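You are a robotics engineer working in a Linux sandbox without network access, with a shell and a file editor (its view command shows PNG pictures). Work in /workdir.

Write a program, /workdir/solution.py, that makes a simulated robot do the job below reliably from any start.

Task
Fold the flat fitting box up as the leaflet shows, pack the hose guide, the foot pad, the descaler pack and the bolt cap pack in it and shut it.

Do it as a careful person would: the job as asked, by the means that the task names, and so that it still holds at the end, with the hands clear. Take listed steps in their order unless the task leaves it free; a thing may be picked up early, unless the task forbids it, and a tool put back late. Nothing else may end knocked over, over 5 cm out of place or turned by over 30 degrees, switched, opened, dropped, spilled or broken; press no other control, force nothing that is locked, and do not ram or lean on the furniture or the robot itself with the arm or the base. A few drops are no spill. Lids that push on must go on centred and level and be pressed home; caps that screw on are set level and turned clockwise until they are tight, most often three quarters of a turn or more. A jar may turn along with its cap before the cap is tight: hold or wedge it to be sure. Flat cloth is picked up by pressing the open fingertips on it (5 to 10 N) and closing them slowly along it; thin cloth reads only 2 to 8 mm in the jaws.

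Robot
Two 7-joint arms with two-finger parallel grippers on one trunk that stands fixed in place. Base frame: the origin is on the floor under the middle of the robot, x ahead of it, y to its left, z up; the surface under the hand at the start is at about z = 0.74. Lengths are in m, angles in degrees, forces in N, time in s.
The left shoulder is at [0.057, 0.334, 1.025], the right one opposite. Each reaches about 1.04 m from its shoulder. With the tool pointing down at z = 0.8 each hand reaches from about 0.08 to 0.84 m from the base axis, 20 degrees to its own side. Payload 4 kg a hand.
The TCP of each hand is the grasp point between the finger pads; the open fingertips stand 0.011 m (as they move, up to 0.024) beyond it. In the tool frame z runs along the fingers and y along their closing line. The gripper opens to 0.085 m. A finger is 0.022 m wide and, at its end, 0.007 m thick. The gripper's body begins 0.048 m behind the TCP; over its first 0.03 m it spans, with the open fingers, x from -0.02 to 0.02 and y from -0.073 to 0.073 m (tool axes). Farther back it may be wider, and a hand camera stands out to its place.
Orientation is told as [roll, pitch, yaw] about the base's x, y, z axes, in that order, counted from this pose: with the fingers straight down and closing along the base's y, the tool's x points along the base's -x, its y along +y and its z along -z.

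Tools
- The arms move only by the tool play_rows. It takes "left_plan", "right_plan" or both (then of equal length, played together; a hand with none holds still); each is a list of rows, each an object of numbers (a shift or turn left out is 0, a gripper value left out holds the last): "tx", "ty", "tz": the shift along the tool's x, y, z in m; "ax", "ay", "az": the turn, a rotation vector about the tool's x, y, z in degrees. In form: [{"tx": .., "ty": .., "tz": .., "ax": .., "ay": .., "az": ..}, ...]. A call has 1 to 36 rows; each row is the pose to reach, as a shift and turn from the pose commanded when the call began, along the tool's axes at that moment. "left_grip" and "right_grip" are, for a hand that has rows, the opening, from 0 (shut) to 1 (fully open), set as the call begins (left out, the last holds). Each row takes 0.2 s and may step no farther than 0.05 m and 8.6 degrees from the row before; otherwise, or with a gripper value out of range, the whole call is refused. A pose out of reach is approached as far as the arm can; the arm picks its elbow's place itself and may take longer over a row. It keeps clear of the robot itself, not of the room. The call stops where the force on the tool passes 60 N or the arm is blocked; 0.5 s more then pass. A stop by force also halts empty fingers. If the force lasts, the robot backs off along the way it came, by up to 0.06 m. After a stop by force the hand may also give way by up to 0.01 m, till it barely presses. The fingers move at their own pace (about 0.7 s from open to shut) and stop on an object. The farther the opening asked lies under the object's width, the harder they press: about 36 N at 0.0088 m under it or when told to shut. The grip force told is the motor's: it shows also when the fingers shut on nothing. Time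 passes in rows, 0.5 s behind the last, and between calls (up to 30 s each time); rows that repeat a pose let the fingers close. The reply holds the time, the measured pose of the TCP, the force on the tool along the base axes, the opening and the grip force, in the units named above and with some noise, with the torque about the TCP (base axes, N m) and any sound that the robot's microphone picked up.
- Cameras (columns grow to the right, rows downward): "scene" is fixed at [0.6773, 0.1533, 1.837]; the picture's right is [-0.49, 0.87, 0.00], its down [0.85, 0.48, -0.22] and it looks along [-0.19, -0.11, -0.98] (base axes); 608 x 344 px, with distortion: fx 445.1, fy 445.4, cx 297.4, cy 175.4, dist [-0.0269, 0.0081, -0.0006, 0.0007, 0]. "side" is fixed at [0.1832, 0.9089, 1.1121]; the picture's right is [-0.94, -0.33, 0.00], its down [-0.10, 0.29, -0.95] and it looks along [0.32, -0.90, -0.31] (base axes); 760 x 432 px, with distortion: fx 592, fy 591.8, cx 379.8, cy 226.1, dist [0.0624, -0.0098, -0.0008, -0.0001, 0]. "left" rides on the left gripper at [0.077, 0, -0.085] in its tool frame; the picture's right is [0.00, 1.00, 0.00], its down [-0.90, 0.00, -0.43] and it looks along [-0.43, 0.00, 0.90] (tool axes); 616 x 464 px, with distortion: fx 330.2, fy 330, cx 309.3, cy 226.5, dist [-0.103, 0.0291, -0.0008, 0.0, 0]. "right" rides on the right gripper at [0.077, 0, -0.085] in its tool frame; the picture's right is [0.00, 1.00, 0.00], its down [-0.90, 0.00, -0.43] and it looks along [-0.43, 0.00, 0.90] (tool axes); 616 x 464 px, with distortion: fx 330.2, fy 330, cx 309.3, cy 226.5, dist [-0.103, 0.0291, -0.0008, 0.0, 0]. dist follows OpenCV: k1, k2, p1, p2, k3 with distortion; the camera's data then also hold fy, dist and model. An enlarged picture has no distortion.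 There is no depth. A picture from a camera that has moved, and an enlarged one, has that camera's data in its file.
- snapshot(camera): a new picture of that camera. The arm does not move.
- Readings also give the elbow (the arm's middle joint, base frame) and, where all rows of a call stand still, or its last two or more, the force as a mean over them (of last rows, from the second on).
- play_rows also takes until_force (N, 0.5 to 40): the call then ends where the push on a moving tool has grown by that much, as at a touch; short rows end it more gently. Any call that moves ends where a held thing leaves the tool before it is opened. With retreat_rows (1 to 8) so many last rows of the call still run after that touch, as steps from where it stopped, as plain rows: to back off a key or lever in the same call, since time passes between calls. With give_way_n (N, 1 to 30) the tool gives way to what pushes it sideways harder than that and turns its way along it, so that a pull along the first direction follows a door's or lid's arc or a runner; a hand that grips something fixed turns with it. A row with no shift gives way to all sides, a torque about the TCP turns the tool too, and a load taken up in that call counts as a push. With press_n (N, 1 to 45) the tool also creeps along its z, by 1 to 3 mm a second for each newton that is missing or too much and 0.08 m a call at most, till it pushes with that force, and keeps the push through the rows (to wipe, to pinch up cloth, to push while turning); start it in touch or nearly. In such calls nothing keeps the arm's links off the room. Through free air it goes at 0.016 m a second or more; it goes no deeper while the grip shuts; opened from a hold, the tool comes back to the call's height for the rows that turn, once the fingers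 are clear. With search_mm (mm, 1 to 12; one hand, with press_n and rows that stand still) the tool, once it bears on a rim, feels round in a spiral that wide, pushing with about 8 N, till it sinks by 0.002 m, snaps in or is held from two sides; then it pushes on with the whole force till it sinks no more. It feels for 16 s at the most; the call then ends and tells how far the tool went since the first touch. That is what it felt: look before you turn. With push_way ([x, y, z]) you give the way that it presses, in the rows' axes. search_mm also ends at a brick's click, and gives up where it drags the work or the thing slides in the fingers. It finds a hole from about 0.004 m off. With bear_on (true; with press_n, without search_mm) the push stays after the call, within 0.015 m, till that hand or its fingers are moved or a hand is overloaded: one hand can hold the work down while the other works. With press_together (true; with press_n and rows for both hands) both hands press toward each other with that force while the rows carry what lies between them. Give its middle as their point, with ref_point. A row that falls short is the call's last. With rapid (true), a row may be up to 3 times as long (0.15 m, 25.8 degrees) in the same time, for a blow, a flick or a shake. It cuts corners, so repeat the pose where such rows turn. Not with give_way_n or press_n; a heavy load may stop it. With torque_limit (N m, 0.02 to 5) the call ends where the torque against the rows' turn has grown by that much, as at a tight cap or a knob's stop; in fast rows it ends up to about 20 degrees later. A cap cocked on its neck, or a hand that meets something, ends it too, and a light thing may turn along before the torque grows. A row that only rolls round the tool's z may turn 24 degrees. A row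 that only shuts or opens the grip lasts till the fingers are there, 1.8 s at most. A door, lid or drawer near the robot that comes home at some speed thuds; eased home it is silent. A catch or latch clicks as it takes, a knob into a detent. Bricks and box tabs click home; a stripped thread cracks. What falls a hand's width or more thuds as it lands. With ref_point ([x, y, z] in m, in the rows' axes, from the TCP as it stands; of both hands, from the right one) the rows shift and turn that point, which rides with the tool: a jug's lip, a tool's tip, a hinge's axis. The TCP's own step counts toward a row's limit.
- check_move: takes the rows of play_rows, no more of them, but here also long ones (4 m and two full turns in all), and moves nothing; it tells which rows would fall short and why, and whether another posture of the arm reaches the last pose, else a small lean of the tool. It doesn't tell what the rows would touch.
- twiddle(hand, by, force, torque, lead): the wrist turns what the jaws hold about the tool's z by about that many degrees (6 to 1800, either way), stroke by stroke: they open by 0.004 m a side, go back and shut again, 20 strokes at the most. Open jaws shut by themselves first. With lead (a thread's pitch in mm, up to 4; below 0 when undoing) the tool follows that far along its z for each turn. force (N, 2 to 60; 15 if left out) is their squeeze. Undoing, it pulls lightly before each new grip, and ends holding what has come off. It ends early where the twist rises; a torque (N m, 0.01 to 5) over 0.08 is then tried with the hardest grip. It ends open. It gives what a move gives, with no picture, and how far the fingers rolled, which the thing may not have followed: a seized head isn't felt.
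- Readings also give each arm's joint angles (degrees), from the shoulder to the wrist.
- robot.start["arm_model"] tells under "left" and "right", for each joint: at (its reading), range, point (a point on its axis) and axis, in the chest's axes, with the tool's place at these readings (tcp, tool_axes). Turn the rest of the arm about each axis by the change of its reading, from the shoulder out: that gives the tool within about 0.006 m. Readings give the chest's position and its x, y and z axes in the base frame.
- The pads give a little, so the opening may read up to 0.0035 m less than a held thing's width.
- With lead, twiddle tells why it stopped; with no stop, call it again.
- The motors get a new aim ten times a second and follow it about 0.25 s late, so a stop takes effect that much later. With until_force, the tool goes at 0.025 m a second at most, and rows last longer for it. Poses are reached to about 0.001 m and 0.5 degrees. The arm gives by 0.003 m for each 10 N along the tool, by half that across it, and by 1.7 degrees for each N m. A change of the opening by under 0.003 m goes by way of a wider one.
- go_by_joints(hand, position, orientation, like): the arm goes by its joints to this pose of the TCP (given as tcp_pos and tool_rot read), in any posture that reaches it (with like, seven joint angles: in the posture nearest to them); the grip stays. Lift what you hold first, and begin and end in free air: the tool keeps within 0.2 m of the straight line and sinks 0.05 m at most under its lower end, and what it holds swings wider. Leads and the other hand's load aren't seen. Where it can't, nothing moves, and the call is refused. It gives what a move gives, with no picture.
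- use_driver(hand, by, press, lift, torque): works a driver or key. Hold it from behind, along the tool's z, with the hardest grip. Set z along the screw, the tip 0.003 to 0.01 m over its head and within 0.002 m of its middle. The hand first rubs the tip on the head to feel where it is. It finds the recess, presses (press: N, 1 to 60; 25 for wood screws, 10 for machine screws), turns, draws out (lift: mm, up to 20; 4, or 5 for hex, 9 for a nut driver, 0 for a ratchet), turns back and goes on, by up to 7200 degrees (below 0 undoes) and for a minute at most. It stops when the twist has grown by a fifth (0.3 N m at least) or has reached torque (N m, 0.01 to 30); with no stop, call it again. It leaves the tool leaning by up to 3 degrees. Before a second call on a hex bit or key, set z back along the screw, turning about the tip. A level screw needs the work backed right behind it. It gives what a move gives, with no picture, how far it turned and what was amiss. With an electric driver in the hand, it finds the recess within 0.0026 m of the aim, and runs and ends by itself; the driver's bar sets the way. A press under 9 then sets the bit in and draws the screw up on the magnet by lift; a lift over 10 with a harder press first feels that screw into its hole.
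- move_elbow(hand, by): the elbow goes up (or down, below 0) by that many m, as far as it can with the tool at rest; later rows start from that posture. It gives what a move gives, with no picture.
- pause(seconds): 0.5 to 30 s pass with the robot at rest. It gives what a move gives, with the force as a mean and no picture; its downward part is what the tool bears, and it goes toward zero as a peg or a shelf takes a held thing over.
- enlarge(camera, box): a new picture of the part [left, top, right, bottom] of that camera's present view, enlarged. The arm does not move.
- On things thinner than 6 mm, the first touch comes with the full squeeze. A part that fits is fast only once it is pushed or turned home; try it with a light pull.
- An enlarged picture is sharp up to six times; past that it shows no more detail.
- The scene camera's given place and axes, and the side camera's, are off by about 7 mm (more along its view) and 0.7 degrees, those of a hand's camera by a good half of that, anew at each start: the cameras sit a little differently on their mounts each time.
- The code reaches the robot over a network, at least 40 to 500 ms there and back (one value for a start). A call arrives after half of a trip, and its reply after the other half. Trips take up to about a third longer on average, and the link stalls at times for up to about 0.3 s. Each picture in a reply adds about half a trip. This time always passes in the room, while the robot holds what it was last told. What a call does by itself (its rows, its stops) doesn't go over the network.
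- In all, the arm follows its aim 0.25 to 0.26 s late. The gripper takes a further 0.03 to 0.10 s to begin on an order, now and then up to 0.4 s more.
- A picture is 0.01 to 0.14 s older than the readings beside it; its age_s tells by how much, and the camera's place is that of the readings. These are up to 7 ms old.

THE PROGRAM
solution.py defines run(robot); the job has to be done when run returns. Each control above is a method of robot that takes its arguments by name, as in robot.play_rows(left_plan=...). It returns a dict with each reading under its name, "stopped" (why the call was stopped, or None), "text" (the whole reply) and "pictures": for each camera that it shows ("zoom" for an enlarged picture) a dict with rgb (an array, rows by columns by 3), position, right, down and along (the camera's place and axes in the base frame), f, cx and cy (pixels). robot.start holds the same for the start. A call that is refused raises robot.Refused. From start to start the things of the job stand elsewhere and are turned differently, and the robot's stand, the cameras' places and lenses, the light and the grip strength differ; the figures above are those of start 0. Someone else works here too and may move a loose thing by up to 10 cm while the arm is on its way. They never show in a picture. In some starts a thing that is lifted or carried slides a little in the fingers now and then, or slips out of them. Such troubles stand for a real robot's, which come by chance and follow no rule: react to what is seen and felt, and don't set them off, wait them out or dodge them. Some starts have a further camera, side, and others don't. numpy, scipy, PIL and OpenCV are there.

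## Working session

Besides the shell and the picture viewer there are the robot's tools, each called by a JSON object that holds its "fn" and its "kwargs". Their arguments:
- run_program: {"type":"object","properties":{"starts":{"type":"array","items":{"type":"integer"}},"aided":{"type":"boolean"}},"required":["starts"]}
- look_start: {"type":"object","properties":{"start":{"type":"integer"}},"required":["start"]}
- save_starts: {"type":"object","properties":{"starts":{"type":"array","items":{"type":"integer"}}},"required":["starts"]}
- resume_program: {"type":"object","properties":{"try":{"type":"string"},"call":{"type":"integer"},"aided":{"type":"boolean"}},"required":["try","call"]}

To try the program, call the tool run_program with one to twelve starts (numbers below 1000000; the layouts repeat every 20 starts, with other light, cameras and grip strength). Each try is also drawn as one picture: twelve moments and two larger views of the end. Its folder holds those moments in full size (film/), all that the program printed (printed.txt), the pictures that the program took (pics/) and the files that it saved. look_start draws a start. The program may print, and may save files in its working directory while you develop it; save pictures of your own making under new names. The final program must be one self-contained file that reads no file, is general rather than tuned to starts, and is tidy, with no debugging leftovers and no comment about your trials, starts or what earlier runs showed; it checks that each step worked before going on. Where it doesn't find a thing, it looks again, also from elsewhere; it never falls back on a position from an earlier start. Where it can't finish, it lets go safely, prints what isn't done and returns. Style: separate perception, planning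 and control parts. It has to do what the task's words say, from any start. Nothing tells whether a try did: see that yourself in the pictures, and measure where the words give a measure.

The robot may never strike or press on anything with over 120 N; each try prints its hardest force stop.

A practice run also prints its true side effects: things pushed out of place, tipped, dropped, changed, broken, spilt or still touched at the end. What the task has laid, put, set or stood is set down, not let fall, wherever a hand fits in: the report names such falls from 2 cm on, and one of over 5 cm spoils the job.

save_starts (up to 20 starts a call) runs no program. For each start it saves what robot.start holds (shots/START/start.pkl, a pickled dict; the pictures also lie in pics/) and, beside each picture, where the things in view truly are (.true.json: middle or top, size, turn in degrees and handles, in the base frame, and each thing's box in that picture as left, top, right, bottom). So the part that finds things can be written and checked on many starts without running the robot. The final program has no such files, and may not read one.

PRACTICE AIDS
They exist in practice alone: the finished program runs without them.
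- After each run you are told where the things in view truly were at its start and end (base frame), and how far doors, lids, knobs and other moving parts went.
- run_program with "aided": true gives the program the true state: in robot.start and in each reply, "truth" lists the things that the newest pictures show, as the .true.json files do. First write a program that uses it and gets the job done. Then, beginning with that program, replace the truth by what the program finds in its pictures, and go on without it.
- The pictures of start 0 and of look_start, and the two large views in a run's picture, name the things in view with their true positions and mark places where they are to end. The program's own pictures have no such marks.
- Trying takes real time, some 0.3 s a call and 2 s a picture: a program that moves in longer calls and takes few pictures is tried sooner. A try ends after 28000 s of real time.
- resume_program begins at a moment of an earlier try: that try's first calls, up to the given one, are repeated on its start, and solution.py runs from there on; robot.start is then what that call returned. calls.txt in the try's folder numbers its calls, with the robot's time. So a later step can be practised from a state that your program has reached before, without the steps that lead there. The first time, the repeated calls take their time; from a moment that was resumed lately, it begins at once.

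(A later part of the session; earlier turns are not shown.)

```bash
cd /workdir; cat src/c_aided.py src/d_planning.py
```

```text
import pickle, sys, time, os
np.set_printoptions(suppress=True, linewidth=200)
def log(*a):
    with open('log.txt', 'a') as f: f.write(' '.join(str(x) for x in a) + '\n')
TRUE_NAMES = {'front wall': 'front', 'wall top': 'ridge', 'inner wall': 'inner', 'back wall': 'back', 'lid': 'lid', 'lid flap': 'flap'}
for _a, _b in (('right', 'near'), ('left', 'far')):
    TRUE_NAMES.update({f'{_a} side': f'{_b} side', f'{_a} lid wing': f'{_b} wing', f'{_a} front ear': f'{_b} front ear', f'{_a} back ear': f'{_b} back ear'})
SHORT = lambda n: ''.join(w[0] for w in n.split()) if ' ' in n else n
class Eyes:
    def __init__(s, robot, rig):
        s.robot, s.rig, s.truth, s.n = robot, rig, {}, 0
        s.note(robot.start); s.scene = robot.start.get('pictures', {}).get('scene')
    def note(s, r):
        for t in r.get('truth') or []: s.truth[t['name'].replace('flat fitting box ', '')] = t
        return r
    def true_box(s):
        b = s.truth['flat fitting box']
        box = Box((b['centre'][0] * 1000, b['centre'][1] * 1000, 749), wrapped(b['yaw'] - 180))
        for n, m in TRUE_NAMES.items():
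            if n in s.truth: box.folds[m] = s.truth[n]['now']
        return box
    def find_blank(s): return s.true_box()
    def calibrate(s, box, views): return s.true_box()
    def take_all(s, box):
        pics = {}
        for cam in HANDS: pics[cam] = s.note(s.robot.snapshot(camera=cam))['pictures'][cam]
        c = s.scene; d = box.world((0, -60, 20)) / 1000 - c['position']; z = d @ c['along']
        x = c['cx'] + c['f'] * (d @ c['right']) / z; y = c['cy'] + c['f'] * (d @ c['down']) / z; r = c['f'] * 0.31 / z
        H, W = c['rgb'].shape[:2]
        pics['scene'] = s.note(s.robot.enlarge(camera='scene', box=[int(max(0, x - r)), int(max(0, y - r)), int(min(W, x + r)), int(min(H, y + r))]))['pictures']['zoom']
        f = sys._getframe(1)
        while f.f_code.co_name in ('track', 'look'): f = f.f_back
        tag = f.f_code.co_name + ' ' + str(f.f_locals.get('name', ''))
        for p in pics.values(): p['png'] = cv2.imencode('.png', p['rgb'])[1]; del p['rgb']
        os.makedirs('looks', exist_ok=True)
        g = s.rig
        pickle.dump(dict(tag=tag, pics=pics, truth=dict(s.truth), tool=g.tool, joints=g.joints, opening=g.opening, elbow=g.elbow), open(f'looks/{s.n:03d}.pkl', 'wb'))
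        b = s.true_box()
        log(f'  LOOK {s.n} {tag}:', np.round(b.centre[:2]), round(b.yaw), 'tilt', s.truth['flat fitting box']['tilt'], ' '.join(f'{SHORT(n)}={a:.0f}' for n, a in b.folds.items() if abs(a - getattr(s, 'old', {}).get(n, 0)) > 1.5))
        s.old = b.folds; s.n += 1
        return []
    def track(s, box, loose):
        s.take_all(box); return s.true_box()
    def find_part(s, name, views, box):
        t = s.truth[name]; return Spot(vec(t['centre'][0] * 1000, t['centre'][1] * 1000, t['foot_top_z'][0] * 1000), t['yaw'])

# ======================================================================== planning

OWN_SIDE = {LEFT: 1, RIGHT: -1}
ARM_REACH = 712.0       # from the shoulder to the wrist, with some reserve
WRIST_TO_TCP = 310.0
TRAVEL = 125.0          # a height of the fingertips that clears all panels but the raised lid


class Reach:
    """Chooses among plans by what the arms can reach."""

    def __init__(self, start):
        chest = frame(np.array(start['chest axes']).T, 1000 * np.array(start['chest position']))
        self.shoulder = {hand: carry(chest, 1000 * np.array(start['arm_model'][hand]['point'][1]))
                         for hand in HANDS}

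    def stretch(self, hand, aims):
        return max(length(carry(aim.frame, -Z * WRIST_TO_TCP) - self.shoulder[hand]) for aim in aims)

    def choose(self, hand, options, aims_of):
        """The first option whose aims are all within reach, or else the one that comes nearest."""
        return min(options, key=lambda option: max(ARM_REACH, self.stretch(hand, aims_of(option))))


def upright(angle):
    """The direction in the v-z plane at an angle from v."""
    return vec(0, cos(angle), sin(angle))


def touching(box, place, normal, yaw, lean):
    """The shut fingers' end laid against a surface."""
    aim = box.aim(place, yaw, lean, tip() - 3 * Z)
    across = np.abs(aim.axes.T @ box.axes @ normal)
    return aim.plus(box.axes @ normal * (3 + 8 * across[0] + 4 * across[1]))


class EdgeFold:
    """Aims for folding a panel that lies flat: an open finger lifts its edge, the shut fingers crease it."""

    def __init__(self, box, name, along, yaw):
        panel = PANELS[name]
        self.box, self.yaw, self.out, self.reach = box, yaw, panel.out, panel.reach
        self.hinge = panel.hinge + along * np.abs(np.cross(panel.out, Z))
        self.outer_finger = np.sign(turn(Z * yaw) @ Y @ panel.out)
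        self.crease_point = tip_ball(0, -self.outer_finger)

    def open_at(self, beyond, height, lean=3):
        """The outer finger's pad so far beyond the flat panel's edge."""
        place = self.hinge + self.out * (self.reach + beyond) + Z * (height - CARD / 2)
        return self.box.aim(place, self.yaw, self.out * lean, tip(OPEN, self.outer_finger))

    def lifting(self, start, top=62):
        """The arc of the caught edge, from the aim that presses on it."""
        return [start.plus(self.box.axes @ (Z * self.reach * sin(a)
                                            - self.out * (self.reach * (1 - cos(a)) + 1.5 * np.radians(a))))
                for a in np.linspace(0, top, 6)[1:]]

    def letting_go(self):
        return [self.open_at(-10, self.reach, 5), self.open_at(6, self.reach - 5, 5),
                self.open_at(8, self.reach + 25, 5)]

    def shut_at(self, angle, leans, lap=9):
        """The shut fingers behind the panel at this angle, leaning outward and sideways."""
        outward, sideways = leans
        along = self.out * cos(angle) + Z * sin(angle)
        behind = self.out * sin(angle) - Z * cos(angle)
        if angle + outward < 90:
            place = (along * self.reach + behind * CARD / 2 + (self.out * cos(outward) - Z * sin(outward)) * 4
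                     - (self.out * sin(outward) + Z * cos(outward)) * lap)
        else:
            place = along * (self.reach - lap) + behind * 5.5
        corner = 9 * sin(length(sideways)) * max(0, -cos(angle))
        return self.box.aim(self.hinge + place + Z * corner, self.yaw, self.out * outward + sideways,
                            self.crease_point)

    def hooking(self, angle, leans):
        """From above, down beside the sprung edge, then behind it."""
        first = self.shut_at(angle, leans)
        beside = first.plus(self.box.axes @ self.out * 9)
        return [beside.plus(Z * 55), beside, first]

    def angle_at(self, place, leans):
        """The angle of the panel if the crease point is at this place of the room."""
        offset = self.box.local(place) - self.hinge
        out, up = offset @ self.out, offset[2] - 9 * sin(length(leans[1]))
        return bearing(up, out) + np.degrees(np.arcsin(5.5 / np.hypot(out, up)))


def ear_sweep(box, su, sv, side_angle, yaw, lean):
    """A function that gives the shut fingers' aim behind an ear at any angle of it."""
    def behind(angle, rise=0):
        height = 10 + 10 * max(0, sin(angle))
        hinge = vec(su * (89 + height / np.tan(np.radians(side_angle))), sv * 78, height + rise)
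        along = Y * sv * cos(angle) - X * su * sin(angle)
        normal = X * su * cos(angle) + Y * sv * sin(angle)
        axes = turn(Z * yaw)
        half = 11 * abs(normal @ axes[:, 0]) + 6 * abs(normal @ axes[:, 1]) + 1.5
        return box.aim(hinge + along * 43 + normal * half, yaw, Y * sv * lean + X * su * 3 * cos(angle))
    return behind


class FrontRoll:
    """The left hand's aims for raising the front wall and rolling its inner wall over the ears."""
    YAW, OPENING, AT_U = 180, 46, 52

    def __init__(self, box):
        self.box = box
        self.front, self.bend = box.folds['front'], box.folds['ridge'] + box.folds['inner']

    def _ridge(self, front, kink=12):
        return vec(self.AT_U, 81.5, CARD / 2) + 53 * upright(front) + 6.9 * upright(front + kink)

    def _shut_at(self, front, bend):
        inner = EdgeFold(self.box, 'inner', self.AT_U, self.YAW)
        inner.hinge, inner.reach = self._ridge(front, max(0, min(12, bend - self.bend))), 53.1
        return inner.shut_at(front + bend, (25, 0 * X), lap=12)

    def hooking(self):
        """From above, down beyond the sprung edge, then under it."""
        first = self._shut_at(self.front, self.bend - 7)
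        beside = first.plus(self.box.axes @ Y * 14)
        return [beside.plus(self.box.axes @ vec(0, 20, 55)), beside, first]

    def raising(self):
        stages = [(self.front, 2), (self.front + 4, 9)]
        stages += [(front, 15) for front in (12, 22, 35, 50, 65) if front > self.front + 8]
        return [self._shut_at(front, self.bend + more) for front, more in stages]

    def rolling(self):
        """With the fingers apart, the inner one takes the inner wall over the ears and down."""
        stages = [(78, 90 + self.bend, 20), (88, 98 + self.bend, 20), (90, 145, 15), (88, 165, 10), (87, 180, 10),
                  (87, 195, 8), (88, 210, 4), (89, 222, 0)]
        return [self.box.aim(self._ridge(front) + 38 * upright(slope) + 5.5 * upright(slope - 90), self.YAW, Y * lean,
                             tip_ball(self.OPENING, 1)) for front, slope, lean in stages]

    def pinching(self):
        """Pairs of an aim and a grip that close the fingers round the folded wall."""
        return [(self.box.aim((self.AT_U, v, z), self.YAW, point=tip(max(9, grip))), grip)
                for v, z, grip in ((75, 28, 34), (76, 25, 22), (77, 24, 12), (78, 25, 0))]


def on_lid(box, u, slope, past, bend, yaw, lean, kink=6, clear=0):
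    """The shut fingers on the outside of the lid, which points at `slope` from v.

    They lie `past` its front corner on the flap, which is bent by `bend`, or before it if below 0.
    """
    back = min(90, 180 - slope - kink)
    corner = vec(u, -81.5, 1.5) + 53.1 * upright(180 - back) + 153 * upright(slope)
    normal = upright(slope + 90 - np.clip(past / 8 + 0.5, 0, 1) * bend)
    place = corner + past * upright(slope - bend * (past > 0)) + normal * (CARD / 2 + clear)
    return touching(box, place, normal, yaw, lean)


def lid_raising(box, flap):
    """The right hand's ways under the flap, up with the lid and back wall, and away again."""
    def under_flap(slope, bend=80, clear=0):
        return on_lid(box, 0, slope, 17, bend, -180, -Y * 40, min(10, (180 - slope) * 0.4), clear)

    start = under_flap(180, flap, 10)
    return ([start.plus(Z * 70 - start.axes[:, 2] * 50), start.plus(-start.axes[:, 2] * 50), start],
            [under_flap(180, flap + 8), under_flap(178, 72)]
            + [under_flap(slope) for slope in (175, 170, 160, 150, 140, 130, 120, 110, 100, 90, 85, 78)],
            [under_flap(slope) for slope in (90, 105, 120, 135)] + [under_flap(135, clear=30)])


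class LidClosing:
    """The right hand's aims for bringing the lid over and tucking its flap in."""
    AT_U = -35

    def __init__(self, box, flap):
        self.box, self.flap = box, flap

    def _path(self, stages):
        return [on_lid(self.box, self.AT_U, slope, past, self.flap + 1 if bend is None else bend, yaw,
                       Y * lean_v - X * lean_u) for slope, past, bend, yaw, lean_v, lean_u in stages]

    def behind(self, slope):
        start = self._path([(min(165, slope + 20), -15, None, -35, -50, 5)])[0]
        return [start.plus(self.box.axes @ vec(0, -60, 130)), start.plus(self.box.axes @ vec(0, -45, 35)), start]

    def standing_up(self):
        """Up to the vertical, then low on the lid to set the back wall against the ears."""
        return self._path([(145, -18, None, -35, -50, 5), (130, -18, None, -30, -48, 5), (115, -18, None, -20, -45, 5),
                           (100, -18, None, -10, -40, 5), (92, -60, None, 0, -40, 8), (85, -100, None, 0, -38, 10),
                           (75, -98, None, 0, -32, 12)])

    def coming_over(self):
        return self._path([(62, -88, None, 0, -22, 18), (54, -60, None, 0, -12, 22), (47, -35, None, 0, -5, 25),
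                           (42, -8, None, 0, 0, 30)])

    def tucking(self, lean_v):
        bend = self.flap
        return self._path([(42, 5, bend + 1, 0, min(0, lean_v), 30), (42, 15, bend + 3, 0, min(0, lean_v), 30),
                           (42, 28, bend + 5, 0, min(0, lean_v), 30), (39, 28, max(78, bend + 10), 0, lean_v - 4, 32)]
                          + [(slope, 28, bend, 0, lean_v, 35)
                             for slope, bend in ((33, 92), (27, 104), (21, 110), (17, 110), (13.5, 106))])

    def on_top(self, height):
        return self.box.aim((self.AT_U, 45, height), 0, -X * 35)


GRIP_HEIGHT = 6.0       # of the fingertips over a part's underside
CARRY_LOW, CARRY_HIGH = 45.0, 88.0


def grasp_for(name, spot, box):
    """The aim that grips a part where it lies."""
    part = PARTS[name]
    across = box.yaw if part.across is None else spot.yaw + part.across
    yaw = wrapped(across - 90 - box.yaw, 30 if part.hand == LEFT else -210, 180) + box.yaw
    return Aim(spot.centre + turn(Z * spot.yaw) @ part.grip + Z * GRIP_HEIGHT, yaw, point=tip(part.width))


def setting_down(name, spot, grasp, box):
    """The aim that stands a gripped part in its place in the box."""
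    part = PARTS[name]
    yaw = box.yaw + 90 * OWN_SIDE[part.hand]
    grip = turn(Z * (spot.yaw + yaw - grasp.yaw)) @ part.grip
    return Aim(box.world((*part.slot, CARD + GRIP_HEIGHT)) + grip, yaw, point=grasp.point)


def way_to_box(hand, start, goal, box):
    """From over a part's place to over its place in the box, on the near side of the raised lid."""
    def at(u, v, height, yaw):
        return box.aim((u, v, height), yaw, point=goal.point)

    (u, v, _), (goal_u, goal_v, _) = box.local(start.place), box.local(goal.place)
    if hand == LEFT:
        way = [at(goal_u, 150, CARRY_LOW, 90), at(goal_u, 135, CARRY_HIGH, 90)]
    else:
        way = [at(u, min(v, -385), CARRY_LOW, start.yaw - box.yaw), at(-120, -385, CARRY_LOW, -20),
               at(-148, -330, CARRY_LOW, -15), at(-148, -90, CARRY_LOW, -15), at(-148, -40, CARRY_HIGH, -15)]
    return way + [at(goal_u, goal_v, CARRY_HIGH, goal.yaw - box.yaw)]


def way_from_box(hand, box):
    """From over the box back to the hand's side of it."""
    if hand == LEFT:
        return [box.aim((0, 220, TRAVEL), 90)]
    return [box.aim((-160, -40, 150), -15), box.aim((-160, -370, 150), -35)]
```

```bash
cd /workdir; cat src/e_control.py src/f_job.py
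```

```text
# ======================================================================== control

GIVE = 0.62     # mm that an arm gives for each newton at the fingertips


class Rig:
    """Moves the arms along lists of aims and keeps track of their readings."""

    def __init__(self, robot):
        self.robot = robot
        self.tool, self.force, self.opening, self.joints, self.elbow = {}, {}, {}, {}, {}
        self.heard = ''
        self.read(robot.start)
        self.aim = {hand: Aim.of(self.tool[hand], 0, tip()) for hand in HANDS}

    def read(self, reply, use_mean=True):
        for hand in HANDS:
            rotation = Rotation.from_euler('xyz', reply[f'{hand}_tool_rot'], degrees=True).as_matrix()
            self.tool[hand] = frame(rotation @ TOOL_DOWN, 1000 * np.array(reply[f'{hand}_tcp_pos']))
            mean = reply.get(f'{hand}_mean force') if use_mean else None
            self.force[hand] = np.array(reply[f'{hand}_wrist_force'] if mean is None else mean)
            self.opening[hand] = 1000 * reply[f'{hand}_gripper_width']
            self.joints[hand] = np.array(reply[f'{hand}_joint angles'])
            self.elbow[hand] = 1000 * np.array(reply[f'{hand}_elbow'])
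        self.heard += ' '.join(re.findall(r'heard:.*', reply['text']))
        return reply

    def where(self, hand, point=None):
        """The measured place of a point of the tool; by default, of the one last aimed with."""
        return carry(self.tool[hand], self.aim[hand].point if point is None else point)

    def here(self, hand):
        return Aim.of(self.tool[hand], self.aim[hand].yaw, self.aim[hand].point)

    def _unloaded(self, hand):
        """Where the tool would be without the load on it, which is where it is told to be."""
        load = self.force[hand]
        return self.here(hand).plus(-GIVE * load * (length(load) > 2))

    def pause(self, seconds):
        self.read(self.robot.pause(seconds=seconds))

    def take_posture(self, hand, aim, joints):
        orientation = Rotation.from_matrix(aim.axes @ TOOL_DOWN).as_euler('xyz', degrees=True)
        try:
            self.read(self.robot.go_by_joints(hand=hand, position=list(aim.frame[:3, 3] / 1000),
                                              orientation=list(orientation), like=list(joints)))
        except self.robot.Refused:
            return False
        self.aim[hand] = Aim.of(self.tool[hand], aim.yaw, tip())
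        return True

    def move(self, paths, step=45, grip=None, rest=0, way=None, **options):
        """Takes each hand along its aims. Tells why it stopped early, or None."""
        rows = self._rows(paths, step, rest)
        grip = grip or {}
        while any(rows.values()):
            played, stopped = self._play({h: r[:36] for h, r in rows.items()}, grip, way, options)
            if stopped:
                return stopped
            rows, grip = {hand: aims[played:] for hand, aims in rows.items()}, {}
        if rest and not options:
            for hand in paths:
                self._true_up(hand)
        return None

    def go(self, paths, **options):
        """Like move, where nothing should stop the hands."""
        stopped = self.move(paths, **options)
        if stopped and 'left the tool' in stopped:
            options.pop('grip', None)
            stopped = self.move({hand: self._left_over[hand] for hand in paths}, **options)
        if stopped:
            raise Trouble(f'a move was stopped: {stopped}')

    def press(self, hand, way, force, rows=8, shift=0, **options):
        """Pushes along a direction of the room until the hand bears with that force."""
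        self.move({hand: [self.aim[hand].plus(shift)] * rows}, way=way, press_n=force, **options)

    def _true_up(self, hand):
        """At rest in free air the readings tell where the arm is told to be."""
        distance, angle = gap(self.aim[hand].frame, self.tool[hand])
        if length(self.force[hand]) < 1.5 and angle > 1.0:
            self.aim[hand] = self.here(hand)
        elif length(self.force[hand]) < 1.5 and distance > 1.5:
            self.aim[hand] = self.aim[hand].plus(self.where(hand) - self.aim[hand].place)

    def _rows(self, paths, step, rest):
        paths = {hand: path if isinstance(path, list) else [path] for hand, path in paths.items()}
        legs = max(map(len, paths.values()))
        paths = {hand: [self.aim[hand]] + path + path[-1:] * (legs - len(path)) for hand, path in paths.items()}
        rows = {hand: [] for hand in paths}
        for leg in range(legs):
            count = 1 + int(max(abs(path[leg].yaw - path[leg + 1].yaw) for path in paths.values()) / 90)
            while True:
                cut = {hand: [path[leg].toward(path[leg + 1], k / count) for k in range(count + 1)]
                       for hand, path in paths.items()}
                excess = max(max(np.divide(gap(a.frame, b.frame), (step, 8.3)))
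                             for aims in cut.values() for a, b in zip(aims, aims[1:]))
                if excess <= 1.001:
                    break
                count = max(count + 1, int(count * excess))
            for hand in rows:
                rows[hand] += cut[hand][1:]
        return {hand: aims + aims[-1:] * rest for hand, aims in rows.items()}

    def _play(self, rows, grip, way, options):
        call = dict(options)
        for hand, aims in rows.items():
            back = np.linalg.inv(self.aim[hand].frame)
            call[f'{hand}_plan'] = [self._row(back @ aim.frame) for aim in aims]
            if hand in grip:
                call[f'{hand}_grip'] = float(np.clip(grip[hand] / OPEN, 0, 1))
            if way is not None:
                call['push_way'] = [float(value) for value in back[:3, :3] @ way]
        stopped = self.read(self.robot.play_rows(**call), use_mean=way is None)['stopped']
        played = len(aims)
        named = re.search(r'row (\d+)', stopped or '')
        if named:
            played = min(played, int(named.group(1)))
        self._left_over = {hand: aims[played - 1:] for hand, aims in rows.items()}
        for hand, aims in rows.items():
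            before, self.aim[hand] = ([self.aim[hand]] + aims)[played - 1:played + 1]
            self._follow_up(hand, before, stopped, way)
        return played, stopped

    def _follow_up(self, hand, before, stopped, way):
        """Works out the pose that the arm is now told to hold, since the next rows count from it."""
        aim, unloaded = self.aim[hand], self._unloaded(hand)
        if stopped and "on the row's line" in stopped:
            line = aim.frame[:3, 3] - before.frame[:3, 3]
            gone = unloaded.frame[:3, 3] - before.frame[:3, 3]
            self.aim[hand] = before.toward(aim, gone @ line / (line @ line) if line @ line > 1e-3 else 1)
        elif way is not None and not stopped:
            self.aim[hand] = aim.plus(way * ((unloaded.frame - aim.frame)[:3, 3] @ way))
        elif stopped or gap(aim.frame, unloaded.frame)[0] > 12:
            self.aim[hand] = unloaded

    @staticmethod
    def _row(step):
        rotation = Rotation.from_matrix(step[:3, :3]).as_rotvec(degrees=True)
        return dict(zip(('tx', 'ty', 'tz', 'ax', 'ay', 'az'), map(float, [*step[:3, 3] / 1000, *rotation])))


# ======================================================================== the job

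class Job:
    def __init__(self, robot):
        self.rig = Rig(robot)
        self.reach = Reach(robot.start)
        self.eyes = Eyes(robot, self.rig)
        self.box = None
        self.spots = {}
        self.holding = set()

    def look(self, *loose, **expected):
        self.box = self.eyes.track(self.box, loose)
        return self.box

    # ------------------------------------------------------------------ finding the blank

    def survey(self):
        rig = self.rig
        self.box = box = self.eyes.find_blank()
        for hand in HANDS:
            side = OWN_SIDE[hand]
            rig.take_posture(hand, Aim((400, side * 260 + 0.5 * box.centre[1], box.centre[2] + 300), side * 45),
                             (0, 15, -10, 90, 5, 75, 110))
        views = []
        for left, right in ((((-20, 90, 280), 15), ((-20, -270, 280), -15)),
                            (((0, 130, 260), 180), ((0, -270, 240), -180)),
                            (((0, 130, 220), 90), ((0, -290, 220), -90))):
            rig.go({LEFT: box.aim(*left), RIGHT: box.aim(*right)}, rest=2)
            views += self.eyes.take_all(box)
        self.box = self.eyes.calibrate(box, views)
        for name in PARTS:
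            self.spots[name] = self.eyes.find_part(name, views, self.box)

    # ------------------------------------------------------------------ holding the box down

    def hold(self, hand, place, yaw, lean, force, other=None):
        """Bears down on a place of the box with the shut fingers, while the other hand gets ready."""
        rig = self.rig

        def over(height):
            return self.box.aim(vec(*place) + Z * height, yaw, Y * OWN_SIDE[hand] * lean)

        rig.go({hand: over(TRAVEL - place[2]), **(other or {})}, grip={hand: 0}, rest=2)
        self.look()
        rig.go({hand: [over(50), over(10)]}, step=30, rest=1)
        self.holding.add(hand)
        rig.press(hand, -Z, force, bear_on=True)
        rig.press(hand, -Z, force, rows=5, shift=0.6 * rig.force[hand] * (1, 1, 0), bear_on=True)
        self.look()

    def let_go(self, hand):
        rig = self.rig
        rig.go({hand: rig.here(hand).plus(Z * 18)}, step=20, rest=2)
        self.holding.discard(hand)
        rig.go({hand: rig.aim[hand].plus(Z * (TRAVEL - self.box.local(rig.aim[hand].place)[2]))})

    # ------------------------------------------------------------------ sides, wings and flap

    def catch_edge(self, hand, above, beside, inward):
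        """Sets the open finger down beside a flat edge and presses it against the edge."""
        rig = self.rig
        rig.go({hand: above}, grip={hand: OPEN}, rest=2)
        rig.go({hand: beside}, step=25, rest=1)
        rig.press(hand, -Z, 3, rows=7)
        rig.press(hand, self.box.axes @ inward, 13, rows=12)

    def lift_edge(self, hand, name, along, yaw, top=62):
        rig, plan = self.rig, EdgeFold(self.box, name, along, yaw)
        self.catch_edge(hand, plan.open_at(6, 75), plan.open_at(6, 4), -plan.out)
        rig.go({hand: plan.lifting(rig.aim[hand], top)}, rest=2)
        rig.go({hand: plan.letting_go()}, step=15, rest=2)
        self.look(name)

    def crease(self, hand, name, along, yaw, goal):
        rig, plan = self.rig, EdgeFold(self.box, name, along, yaw)
        start = self.box.folds[name] - 9
        sideways = np.abs(np.cross(plan.out, Z)) * (OWN_SIDE[hand] if plan.out[0] else -1)
        options = [(outward, sideways * aside) for outward, aside in ((8, 0), (4, 0), (4, 10), (0, 10), (0, 20), (-4, 22))]
        leans = self.reach.choose(hand, options, lambda option: plan.hooking(start, option))
        above, *behind = plan.hooking(start, leans)
        rig.go({hand: above}, grip={hand: 0}, rest=3)
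        angle = min(135, goal)
        rig.go({hand: behind + [plan.shut_at(a, leans) for a in np.linspace(start, angle, 14)[1:]]}, step=25, rest=1)
        for _ in range(8):
            short = goal - plan.angle_at(rig.where(hand), leans)
            if short < 1.5 or length(rig.force[hand]) > 28:
                break
            angle += min(12, 1.4 * short)
            rig.go({hand: plan.shut_at(angle, leans)}, rest=1)
        rig.pause(4)
        rig.go({hand: [plan.shut_at(a, leans) for a in (140, 120, 100, 85) if a < goal]
                + [plan.shut_at(75, leans).plus(Z * 45)]})

    def fold_edge(self, hand, name, along, yaw, goal):
        self.lift_edge(hand, name, along, yaw)
        self.crease(hand, name, along, yaw, goal)
        plan = EdgeFold(self.box, name, along, yaw)
        self.rig.go({hand: self.box.aim(plan.hinge - plan.out * 25 + Z * TRAVEL, yaw)}, rest=2)
        self.look(name)

    def fold_sides(self):
        box = self.box
        self.hold(RIGHT, (0, -45, CARD), 0, 35, 42, {LEFT: box.aim((90, 50, TRAVEL), 90)})
        self.fold_edge(LEFT, 'far side', 35, 90, 159)
        self.let_go(RIGHT)
        self.hold(LEFT, (0, 45, CARD), 180, 35, 42, {RIGHT: self.box.aim((-90, -50, TRAVEL), -90)})
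        self.fold_edge(RIGHT, 'near side', -35, -90, 159)

    # ------------------------------------------------------------------ ears

    def fold_ear(self, su, sv, goal=150):
        hand = LEFT if sv > 0 else RIGHT
        rig, name = self.rig, f"{END[su]} {'front' if sv > 0 else 'back'} ear"
        start = self.box.folds[name] - 14

        def sweep(lean):
            return ear_sweep(self.box, su, sv, self.box.folds[f'{END[su]} side'], 15 * sv, lean)

        behind = sweep(self.reach.choose(hand, (15, 20, 25, 30), lambda lean: [sweep(lean)(start)]))
        rig.go({hand: [behind(start, TRAVEL - 10), behind(start, 65)]}, grip={hand: 0}, rest=2)
        rig.go({hand: [behind(a) for a in np.linspace(start, goal, 20)]}, step=25, rest=2)
        rig.pause(3)
        rig.go({hand: [behind(goal - 25), behind(goal - 50), behind(goal - 65, 10), behind(goal - 70, 60),
                       behind(goal - 70, 100)]}, rest=2)
        self.look(name)

    def fold_back_ears(self):
        self.fold_ear(NEAR, -1, 163)
        self.fold_ear(FAR, -1, 163)

    def fold_front_ears(self):
        self.let_go(LEFT)
        self.hold(RIGHT, (0, -35, CARD), 0, 30, 40, {LEFT: self.box.aim((60, 130, TRAVEL), 15, Y * 15)})
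        self.fold_ear(FAR, 1)
        self.fold_ear(NEAR, 1)

    # ------------------------------------------------------------------ the front wall

    def raise_front(self):
        self.rig.go({LEFT: EdgeFold(self.box, 'inner', 0, FrontRoll.YAW).open_at(6, TRAVEL)})
        self.lift_edge(LEFT, 'inner', 0, FrontRoll.YAW, 68)

    def roll_front(self):
        rig, plan = self.rig, FrontRoll(self.box)
        above, *under = plan.hooking()
        rig.go({LEFT: above}, grip={LEFT: 0}, rest=3)
        rig.go({LEFT: under}, step=25, rest=1)
        rig.go({LEFT: plan.raising()}, step=25, rest=1)
        self.look('front')
        first, *over = plan.rolling()
        rig.go({LEFT: first}, grip={LEFT: plan.OPENING}, rest=2)
        rig.go({LEFT: over}, rest=2)
        self.look('inner')
        for aim, grip in plan.pinching():
            rig.go({LEFT: aim}, grip={LEFT: grip}, rest=3 if grip else 5)
        self.holding.add(LEFT)
        rig.press(LEFT, -Z, 35, bear_on=True)
        self.let_go(RIGHT)
        rig.heard = ''
        v = self.box.local(rig.where(LEFT))[1] - 1
        rig.go({RIGHT: [self.box.aim((-60, 20, 115), 0, -X * 12 - Y * 22)]
                + [self.box.aim((-52, v + 1, height), 0, -X * 12 - Y * 20) for height in (100, 70)]}, rest=2)
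        for force in (15, 25, 35, 45):
            rig.press(RIGHT, -Z, force, rows=6)
        self.let_go(RIGHT)
        rig.go({LEFT: rig.here(LEFT)}, step=10, rest=2)
        self.holding.discard(LEFT)
        rig.go({LEFT: rig.aim[LEFT]}, grip={LEFT: 30}, rest=4)
        rig.go({LEFT: rig.aim[LEFT].plus(Z * 100), RIGHT: self.box.aim((-80, -120, TRAVEL), -30)}, rest=2)
        self.look('inner')

    # ------------------------------------------------------------------ the lid

    def fold_wings_and_flap(self):
        self.hold(LEFT, (0, -170, CARD), 180, 35, 42, {RIGHT: self.box.aim((60, -290, TRAVEL), -90)})
        self.fold_edge(RIGHT, 'far wing', -245, -90, 153)
        self.rig.go({RIGHT: self.box.aim((-60, -280, TRAVEL), -90)})
        self.fold_edge(RIGHT, 'near wing', -245, -90, 153)
        self.rig.go({RIGHT: self.box.aim((0, -320, TRAVEL), -180)})
        self.fold_edge(RIGHT, 'flap', 0, -180, 100)

    def hold_front_wall(self, other):
        self.hold(LEFT, (50, 73.5, 56), 180, 40, 30, other)

    def raise_lid(self):
        rig = self.rig
        self.let_go(LEFT)
        self.hold_front_wall({RIGHT: self.box.aim((0, -350, TRAVEL), -180, -Y * 40)})
        under, up, away = lid_raising(self.box, self.box.folds['flap'])
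        rig.go({RIGHT: under}, step=25, rest=1)
        for k in range(0, len(up), 4):
            rig.go({RIGHT: up[k:k + 4]}, step=25, rest=1)
            self.look('lid')
        rig.pause(2)
        rig.go({RIGHT: away + [self.box.aim((0, -380, 170), -180)]}, step=30, rest=2)
        self.let_go(LEFT)
        self.look('back', 'lid', 'flap')

    def shut_lid(self):
        rig = self.rig
        self.hold_front_wall({RIGHT: self.box.aim((-35, -380, 190), -35, -Y * 30)})
        plan = LidClosing(self.box, self.box.folds['flap'])
        rig.go({RIGHT: plan.behind(180 - self.box.folds['back'] - self.box.folds['lid'])}, step=30, grip={RIGHT: 0})
        rig.go({RIGHT: plan.standing_up()}, step=25, rest=1)
        rig.go({RIGHT: plan.coming_over()}, step=20, rest=1)
        self.look('lid')
        rig.go({RIGHT: plan.tucking(self.reach.choose(RIGHT, (8, 4, 0, -4, -8), plan.tucking))}, step=12, rest=1)
        rig.go({RIGHT: rig.aim[RIGHT].plus(self.box.axes @ vec(0, 14, 4))}, step=20, rest=1)
        rig.go({RIGHT: [rig.aim[RIGHT].plus(Z * 50), plan.on_top(TRAVEL)]}, rest=2)
        self.look('lid')
        rig.go({RIGHT: [plan.on_top(95), plan.on_top(76)]}, step=12, rest=1)
        rig.go({LEFT: [rig.here(LEFT), rig.here(LEFT).plus(self.box.axes @ vec(0, 50, 70))]}, step=20, rest=2)
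        self.holding.discard(LEFT)
        rig.go({RIGHT: plan.on_top(63)}, step=8, rest=4)
        rig.go({RIGHT: plan.on_top(TRAVEL)})
        rig.go({LEFT: self.box.aim((0, 200, 160), 90), RIGHT: self.box.aim((0, -200, 160), -90)}, rest=2)
        self.look('lid')

    # ------------------------------------------------------------------ packing

    def pack(self, name):
        rig, part = self.rig, PARTS[name]
        hand = part.hand
        grasp = grasp_for(name, self.spots[name], self.box)
        rig.go({hand: grasp.plus(Z * TRAVEL)}, grip={hand: min(OPEN, part.width + 24)}, rest=2)
        self.spots[name] = spot = self.eyes.find_part(name, self.eyes.take_all(self.box), self.box)
        grasp = grasp_for(name, spot, self.box)
        rig.go({hand: [grasp.plus(Z * 50), grasp.plus(Z * 18)]}, rest=1)
        rig.move({hand: grasp}, until_force=8)
        rig.go({hand: rig.aim[hand]}, grip={hand: part.width - 12}, rest=4)
        rig.go({hand: grasp.plus(Z * (CARRY_LOW - GRIP_HEIGHT))}, step=20)
        goal = setting_down(name, spot, grasp, self.box)
        rig.go({hand: way_to_box(hand, rig.aim[hand], goal, self.box)}, step=35, rest=2)
        self.look()
        goal = setting_down(name, spot, grasp, self.box)
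        rig.go({hand: [goal.plus(Z * 60), goal.plus(Z * 10)]}, step=20, rest=1)
        rig.move({hand: goal.plus(-Z * 3)}, until_force=2.5)
        rig.go({hand: rig.aim[hand]}, grip={hand: part.width + 7}, rest=3)
        rig.go({hand: [goal.plus(Z * 25), goal.plus(Z * TRAVEL)]}, step=25, rest=2)
        self.look()
        rig.go({hand: way_from_box(hand, self.box)})

    def pack_all(self):
        self.rig.go({LEFT: way_from_box(LEFT, self.box)})
        for name in ('hose guide', 'foot pad', 'descaler pack', 'bolt cap pack'):
            self.pack(name)

    def steps(self):
        return [self.survey, self.fold_sides, self.fold_back_ears, self.fold_front_ears, self.raise_front,
                self.roll_front, self.fold_wings_and_flap, self.raise_lid, self.pack_all, self.shut_lid]


def run(robot):
    job = Job(robot)
    for step in job.steps():
        step()
```

```bash
cd /workdir; cat src/z_dev.py lg3.sh lk.py mka.sh; ./lg3.sh 041_start10 5 5 220
```

```text
class Spy:
    def __init__(s, robot): s.r, s.calls = robot, 0
    def __getattr__(s, k):
        f = getattr(s.r, k)
        if k in ('start', 'Refused'): return f
        def call(**a):
            s.calls += 1
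            try: r = f(**a)
            except s.r.Refused as e: log(s.calls, 'REFUSED', k, e); raise
            if 't' in r: s.t = r['t']
            for l in r['text'].split('\n'):
                if 'left_tcp_pos' in r and not re.match(r'(left|right)[_ ]|t:|chest', l): log('     >>', l[:230])
            return r
        return call
_play0 = Rig._play
def _play(s, rows, grip, way, options):
    out = _play0(s, rows, grip, way, options)
    f = sys._getframe(1)
    while f.f_code.co_name in ('move', 'go', 'press'): f = f.f_back
    box = JOB.box; o = f'{s.robot.calls} {s.robot.t:.0f}s {f.f_code.co_name}:{f.f_lineno}'
    for h in rows:
        d, a = gap(rows[h][-1].frame, s.tool[h]); lim = np.abs(s.joints[h]) > (172, 123, 172, 142, 172, 114, 172)
        o += f' | {h[0]} {np.round(box.local(s.where(h)), 1)} F{np.round(s.force[h] @ box.axes, 1)} w{s.opening[h]:.0f}'
        if length(s.force[h]) < 2.5 and (d > 6 or a > 2.5) and not options: o += f' SHORT {d:.0f} {a:.0f}'
        if lim.any() or s.joints[h][3] < 12: o += f' LIMIT {s.joints[h]}'
    log(re.sub(r'\[ ', '[', re.sub(' +', ' ', o)))
    return out
Rig._play = _play
RESUME = os.path.exists('/workdir/resume.txt') and open('/workdir/resume.txt').read().split()
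def run(robot):
    global JOB
    spy = Spy(robot); first = 0
    if RESUME and robot.start.get('t', 1) > 0:
        S = pickle.load(open(f'/workdir/runs/{RESUME[0]}/state_{RESUME[1]}.pkl', 'rb'))
        class R: pass
        spy.r = R(); spy.r.__dict__.update({k: getattr(robot, k) for k in ('play_rows', 'snapshot', 'enlarge', 'pause', 'go_by_joints', 'Refused', 'check_move', 'move_elbow')}); spy.r.start = S['start']
        JOB = job = Job(spy); first = int(RESUME[1]); spy.calls = S['calls']; spy.t = S['t']
        job.__dict__.update(S['job']); job.rig.__dict__.update(S['rig']); job.eyes.__dict__.update(S['eyes'])
        job.box = Box(*job.box); job.rig.aim = {h: Aim(*a) for h, a in job.rig.aim.items()}; job.spots = {n: p and Spot(*p) for n, p in job.spots.items()}
    else:
        JOB = job = Job(spy); spy.t = 0
        pickle.dump(dict(robot.start), open('start.pkl', 'wb'))
    for k, step in list(enumerate(job.steps()))[first:]:
        if k:
            b = job.box
            J = {n: v for n, v in job.__dict__.items() if n not in ('rig', 'eyes', 'reach')}; J['box'] = (b.centre, b.yaw, b.folds); J['spots'] = {n: p and tuple(p) for n, p in job.spots.items()}
            G = {n: v for n, v in job.rig.__dict__.items() if n not in ('robot', '_left_over')}; G['aim'] = {h: (a.place, a.yaw, a.lean, a.point) for h, a in job.rig.aim.items()}
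            pickle.dump(dict(start=dict(spy.start), calls=spy.calls, t=spy.t, job=J, rig=G, eyes={n: v for n, v in job.eyes.__dict__.items() if n not in ('robot', 'rig', 'arms')}), open(f'state_{k}.pkl', 'wb'))
        log(f'=== step {k} {step.__name__} after call {spy.calls}')
        try: step()
        except Trouble as e: log('TROUBLE', e); break
        if RESUME and len(RESUME) > 2 and k >= int(RESUME[2]): break
#!/bin/bash
# lg3.sh run from_step to_step
sed -n "/^=== step $2 /,/^=== step $(($3+1)) /p" /workdir/runs/$1/log.txt | cut -c1-${4:-150}
import sys,pickle,cv2,numpy as np
run=sys.argv[1];rows=[]
for n in sys.argv[2:]:
    d=pickle.load(open(f'runs/{run}/looks/{int(n):03d}.pkl','rb'));ims=[]
    for c,p in d['pics'].items():
        im=cv2.imdecode(p['png'],1)[:,:,::-1].copy();im=cv2.resize(im,(int(im.shape[1]*400/im.shape[0]),400),interpolation=cv2.INTER_AREA)
        cv2.putText(im,f"{n} {d['tag']} {c}",(4,14),0,0.5,(0,255,255));ims.append(im)
    rows.append(np.hstack(ims))
W=max(r.shape[1] for r in rows)
cv2.imwrite('pics/m.png',np.vstack([np.pad(r,((0,0),(0,W-r.shape[1]),(0,0))) for r in rows]))
#!/bin/bash
cd /workdir/src; cat a_geometry.py b_things.py c_aided.py d_planning.py e_control.py f_job.py z_dev.py > ../solution.py; python3 -m py_compile ../solution.py
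=== step 5 roll_front after call 128
129 234s roll_front:797 | l [51.3 223.4 67.2] F[0.1 0.4 0.3] w0
130 236s roll_front:798 | l [53.2 187.8 9.2] F[0.1 0.3 0.2] w0
131 238s roll_front:799 | l [50.9 95.8 96.4] F[-0.5 1.2 1.6] w0
  LOOK 18 roll_front : [456. 211.] -1 tilt 0 front=53 ridge=12 inner=54
135 241s roll_front:802 | l [51.3 78. 95.8] F[0.6 1.6 0.4] w46
136 243s roll_front:803 | l [52.2 46.7 42.5] F[-0.8 -2.5 3.5] w47
  LOOK 19 roll_front : [456. 211.] -1 tilt 0 front=83 ridge=14 inner=115 fs=90 ffe=89
140 246s roll_front:806 | l [52.4 71.2 28.6] F[-1.1 -6.6 6.8] w35
141 248s roll_front:806 | l [52.4 72. 25.3] F[-0.7 -5.8 3.2] w24
142 250s roll_front:806 | l [52.1 73.7 25.3] F[-0.7 -5.8 2.9] w18
143 252s roll_front:806 | l [52.1 75.4 25.2] F[-0.7 -4.3 0.8] w14
144 254s roll_front:808 | l [55.3 78.5 8. ] F[-4.1 1.2 27.8] w9
145 256s let_go:704 | r [1.8 -36.3 18.8] F[-0. -0. 0.3] w0
146 257s let_go:706 | r [1.5 -36.7 125.9] F[-0.2 0.4 -0.5] w0
147 260s roll_front:812 | r [-51.4 78.9 68.7] F[-0. 0. -0.8] w0
148 262s roll_front:815 | r [-51.6 80.7 61. ] F[-3.2 -5.3 14. ] w0
149 263s roll_front:815 | r [-50.2 85.6 57.9] F[-1.5 -0.4 22.6] w0
150 265s roll_front:815 | r [-50.4 86.5 57.8] F[-6. -5.6 35.4] w0
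151 267s roll_front:815 | r [-49.9 87.3 57.8] F[-7.2 -9. 44.8] w0
152 269s let_go:704 | r [-49.3 86.7 63.2] F[-0.4 -0. -0. ] w0 SHORT 13 0
153 270s let_go:706 | r [-50.1 86.7 126.4] F[0.1 0.4 0.4] w0
154 272s roll_front:817 | l [57.3 78.5 2.7] F[-4.9 -0.7 14. ] w9
155 275s roll_front:819 | l [57.2 78.3 2.9] F[0. -0.2 0.6] w31
156 277s roll_front:820 | l [58.8 79.8 97.5] F[-0.3 -0.2 0.2] w30 | r [-79.6 -120.3 127.7] F[-0.3 -0.6 0.1] w0
  LOOK 20 roll_front : [462. 226.] -2 tilt 15 front=88 ridge=46 inner=110 nfe=90
=== step 6 fold_wings_and_flap after call 159
```

```bash
cd /workdir; ./lg3.sh 041_start3 8 8 200 | head -70
```

```text
=== step 8 pack_all after call 262
263 420s pack_all:895 | l [0.5 220.6 124.3] F[0. 0.5 0. ] w0
264 422s pack:876 | l [152.2 287.3 130.6] F[0.5 0.2 0.3] w85
  LOOK 36 pack hose guide: [528. 109.] 0 tilt 0 lid=2
268 425s pack:879 | l [153.6 288.6 22.6] F[1.3 -0.7 -0.2] w85
269 426s pack:880 | l [152. 286.4 5.3] F[-0.6 0.7 -0.3] w85
270 428s pack:881 | l [152.2 286.4 5.8] F[0. -0. 0.4] w62
271 430s pack:882 | l [149.8 285.9 45.1] F[0.4 0.5 -0.7] w62
272 433s pack:884 | l [24.3 21.8 88.8] F[-0.1 -0.3 -0.5] w62
  LOOK 37 pack hose guide: [528. 109.] 0 tilt 0 
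276 436s pack:887 | l [28.7 25.4 19.3] F[-0.4 -0.5 -0.9] w62
     >> stopped in row 1 (left hand): the force on the tool changed by as much as was asked; the commanded pose now lies on the row's line, as far along as the tool got
277 438s pack:888 | l [26.6 25.5 8.6] F[-0.5 -1. 0.1] w62
278 440s pack:889 | l [26.7 25.5 8.6] F[-0.1 0. 0. ] w69
279 442s pack:890 | l [26. 26.3 133.8] F[0.3 -0.1 0.2] w69
  LOOK 38 pack hose guide: [528. 109.] 0 tilt 0 
283 445s pack:892 | l [-0.1 218.5 123.3] F[0.5 -0.5 0.1] w69
284 446s pack:876 | l [19.9 271.4 128.7] F[0.2 0.6 0. ] w71
  LOOK 39 pack foot pad: [528. 109.] 0 tilt 0 
288 449s pack:879 | l [18.9 271.5 24. ] F[-0.6 -0.4 -1. ] w71
289 450s pack:880 | l [18.3 271.9 6.5] F[0. -0.5 0.8] w71
290 452s pack:881 | l [18.6 271.9 7.2] F[0.1 0.2 0.6] w47
291 454s pack:882 | l [20.7 269.9 43. ] F[-0.7 0.1 0.3] w47
292 457s pack:884 | l [33.8 -35.2 90.9] F[-0. -0.6 -0.4] w47
  LOOK 40 pack foot pad: [528. 109.] 0 tilt 0 back=39
     >> stopped in row 6 (left hand): the held thing left the tool; the commanded pose is now the measured one
296 460s pack:887 | l [31.4 -33.5 30.2] F[0.8 -0.6 -0.6] w35 SHORT 11 0
297 461s pack:887 | l [31.7 -33.6 21.8] F[-1.5 0.7 4.8] w35
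     >> stopped in row 1 (left hand): the force on the tool changed by as much as was asked; the commanded pose now lies on the row's line, as far along as the tool got
298 462s pack:888 | l [31.6 -33.6 21.8] F[-0.5 0.4 1.2] w35
299 464s pack:889 | l [32.6 -34. 22. ] F[0. 0.2 0.1] w54
300 466s pack:890 | l [33. -34.2 133.6] F[-0.1 0.2 0.8] w54
  LOOK 41 pack foot pad: [528. 109.] 0 tilt 0 
304 470s pack:892 | l [-0.4 217.1 124.3] F[-0.5 0.2 0.7] w54
305 475s pack:876 | r [121.8 -437.2 130.8] F[0.2 -0. 0.2] w66
  LOOK 42 pack descaler pack: [528. 109.] 0 tilt 0 
309 478s pack:879 | r [123.3 -439.3 24. ] F[0.2 -0.6 0. ] w66
310 479s pack:880 | r [123.8 -439.1 5.8] F[0.7 -0.3 -0.3] w66
311 482s pack:881 | r [123.9 -439.2 7.1] F[0. -0. 1.3] w42
312 483s pack:882 | r [124.4 -439.6 46.5] F[0.7 -0.2 -1. ] w42
313 490s pack:884 | r [-34.9 -31.5 90.4] F[-0.2 0.4 -0.5] w42
  LOOK 43 pack descaler pack: [528. 109.] 0 tilt 0 
317 493s pack:887 | r [-37.2 -33.8 17.8] F[0.2 -0.1 -0.9] w42
     >> stopped in row 1 (right hand): the force on the tool changed by as much as was asked; the commanded pose now lies on the row's line, as far along as the tool got
318 495s pack:888 | r [-36.5 -32.8 10.3] F[-0.7 -0.3 0.3] w42
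319 496s pack:889 | r [-36.5 -32.8 10.3] F[0.2 0.1 0. ] w49
320 499s pack:890 | r [-35.6 -31.4 135.2] F[-0.3 -0. 0.5] w49
  LOOK 44 pack descaler pack: [528. 109.] 0 tilt 0 
324 504s pack:892 | r [-164.3 -369.4 147.2] F[-1.1 0.3 0. ] w49
325 508s pack:876 | r [-122.7 -446.9 128.9] F[0. -0.1 -0.2] w62
  LOOK 45 pack bolt cap pack: [528. 109.] 0 tilt 0 
329 511s pack:879 | r [-121.3 -445.7 23.4] F[0.1 -0.8 0.7] w62
330 512s pack:880 | r [-120.5 -447.8 5.9] F[1.1 0.6 -0.1] w62
331 514s pack:881 | r [-120.4 -447.4 6.1] F[0.1 0.1 0.4] w37
332 516s pack:882 | r [-119.4 -446.5 45.4] F[-0.8 -0.5 -0.3] w37
333 524s pack:884 | r [-46.7 27.3 91.4] F[0.2 -0.8 -0.6] w37
334 525s pack:884 | r [-36.2 33.6 91.4] F[-0.1 0.4 -0.2] w37
  LOOK 46 pack bolt cap pack: [528. 109.] 0 tilt 0 
338 528s pack:887 | r [-39.3 33.5 18.2] F[0.1 -0.5 -0.4] w37
     >> stopped in row 1 (right hand): the force on the tool changed by as much as was asked; the commanded pose now lies on the row's line, as far along as the tool got
339 529s pack:888 | r [-39.6 33.7 9.3] F[-0.4 -0.1 0. ] w37
340 531s pack:889 | r [-39.5 33.8 9.3] F[0. -0.1 0.1] w45
341 533s pack:890 | r [-38. 34.2 134.2] F[-0. -0. 0.2] w45
  LOOK 47 pack bolt cap pack: [527. 110.] 1 tilt 0 
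345 539s pack:892 | r [-157.9 -369.3 150.1] F[-0.7 0.1 0.3] w45
=== step 9 shut_lid after call 345
```

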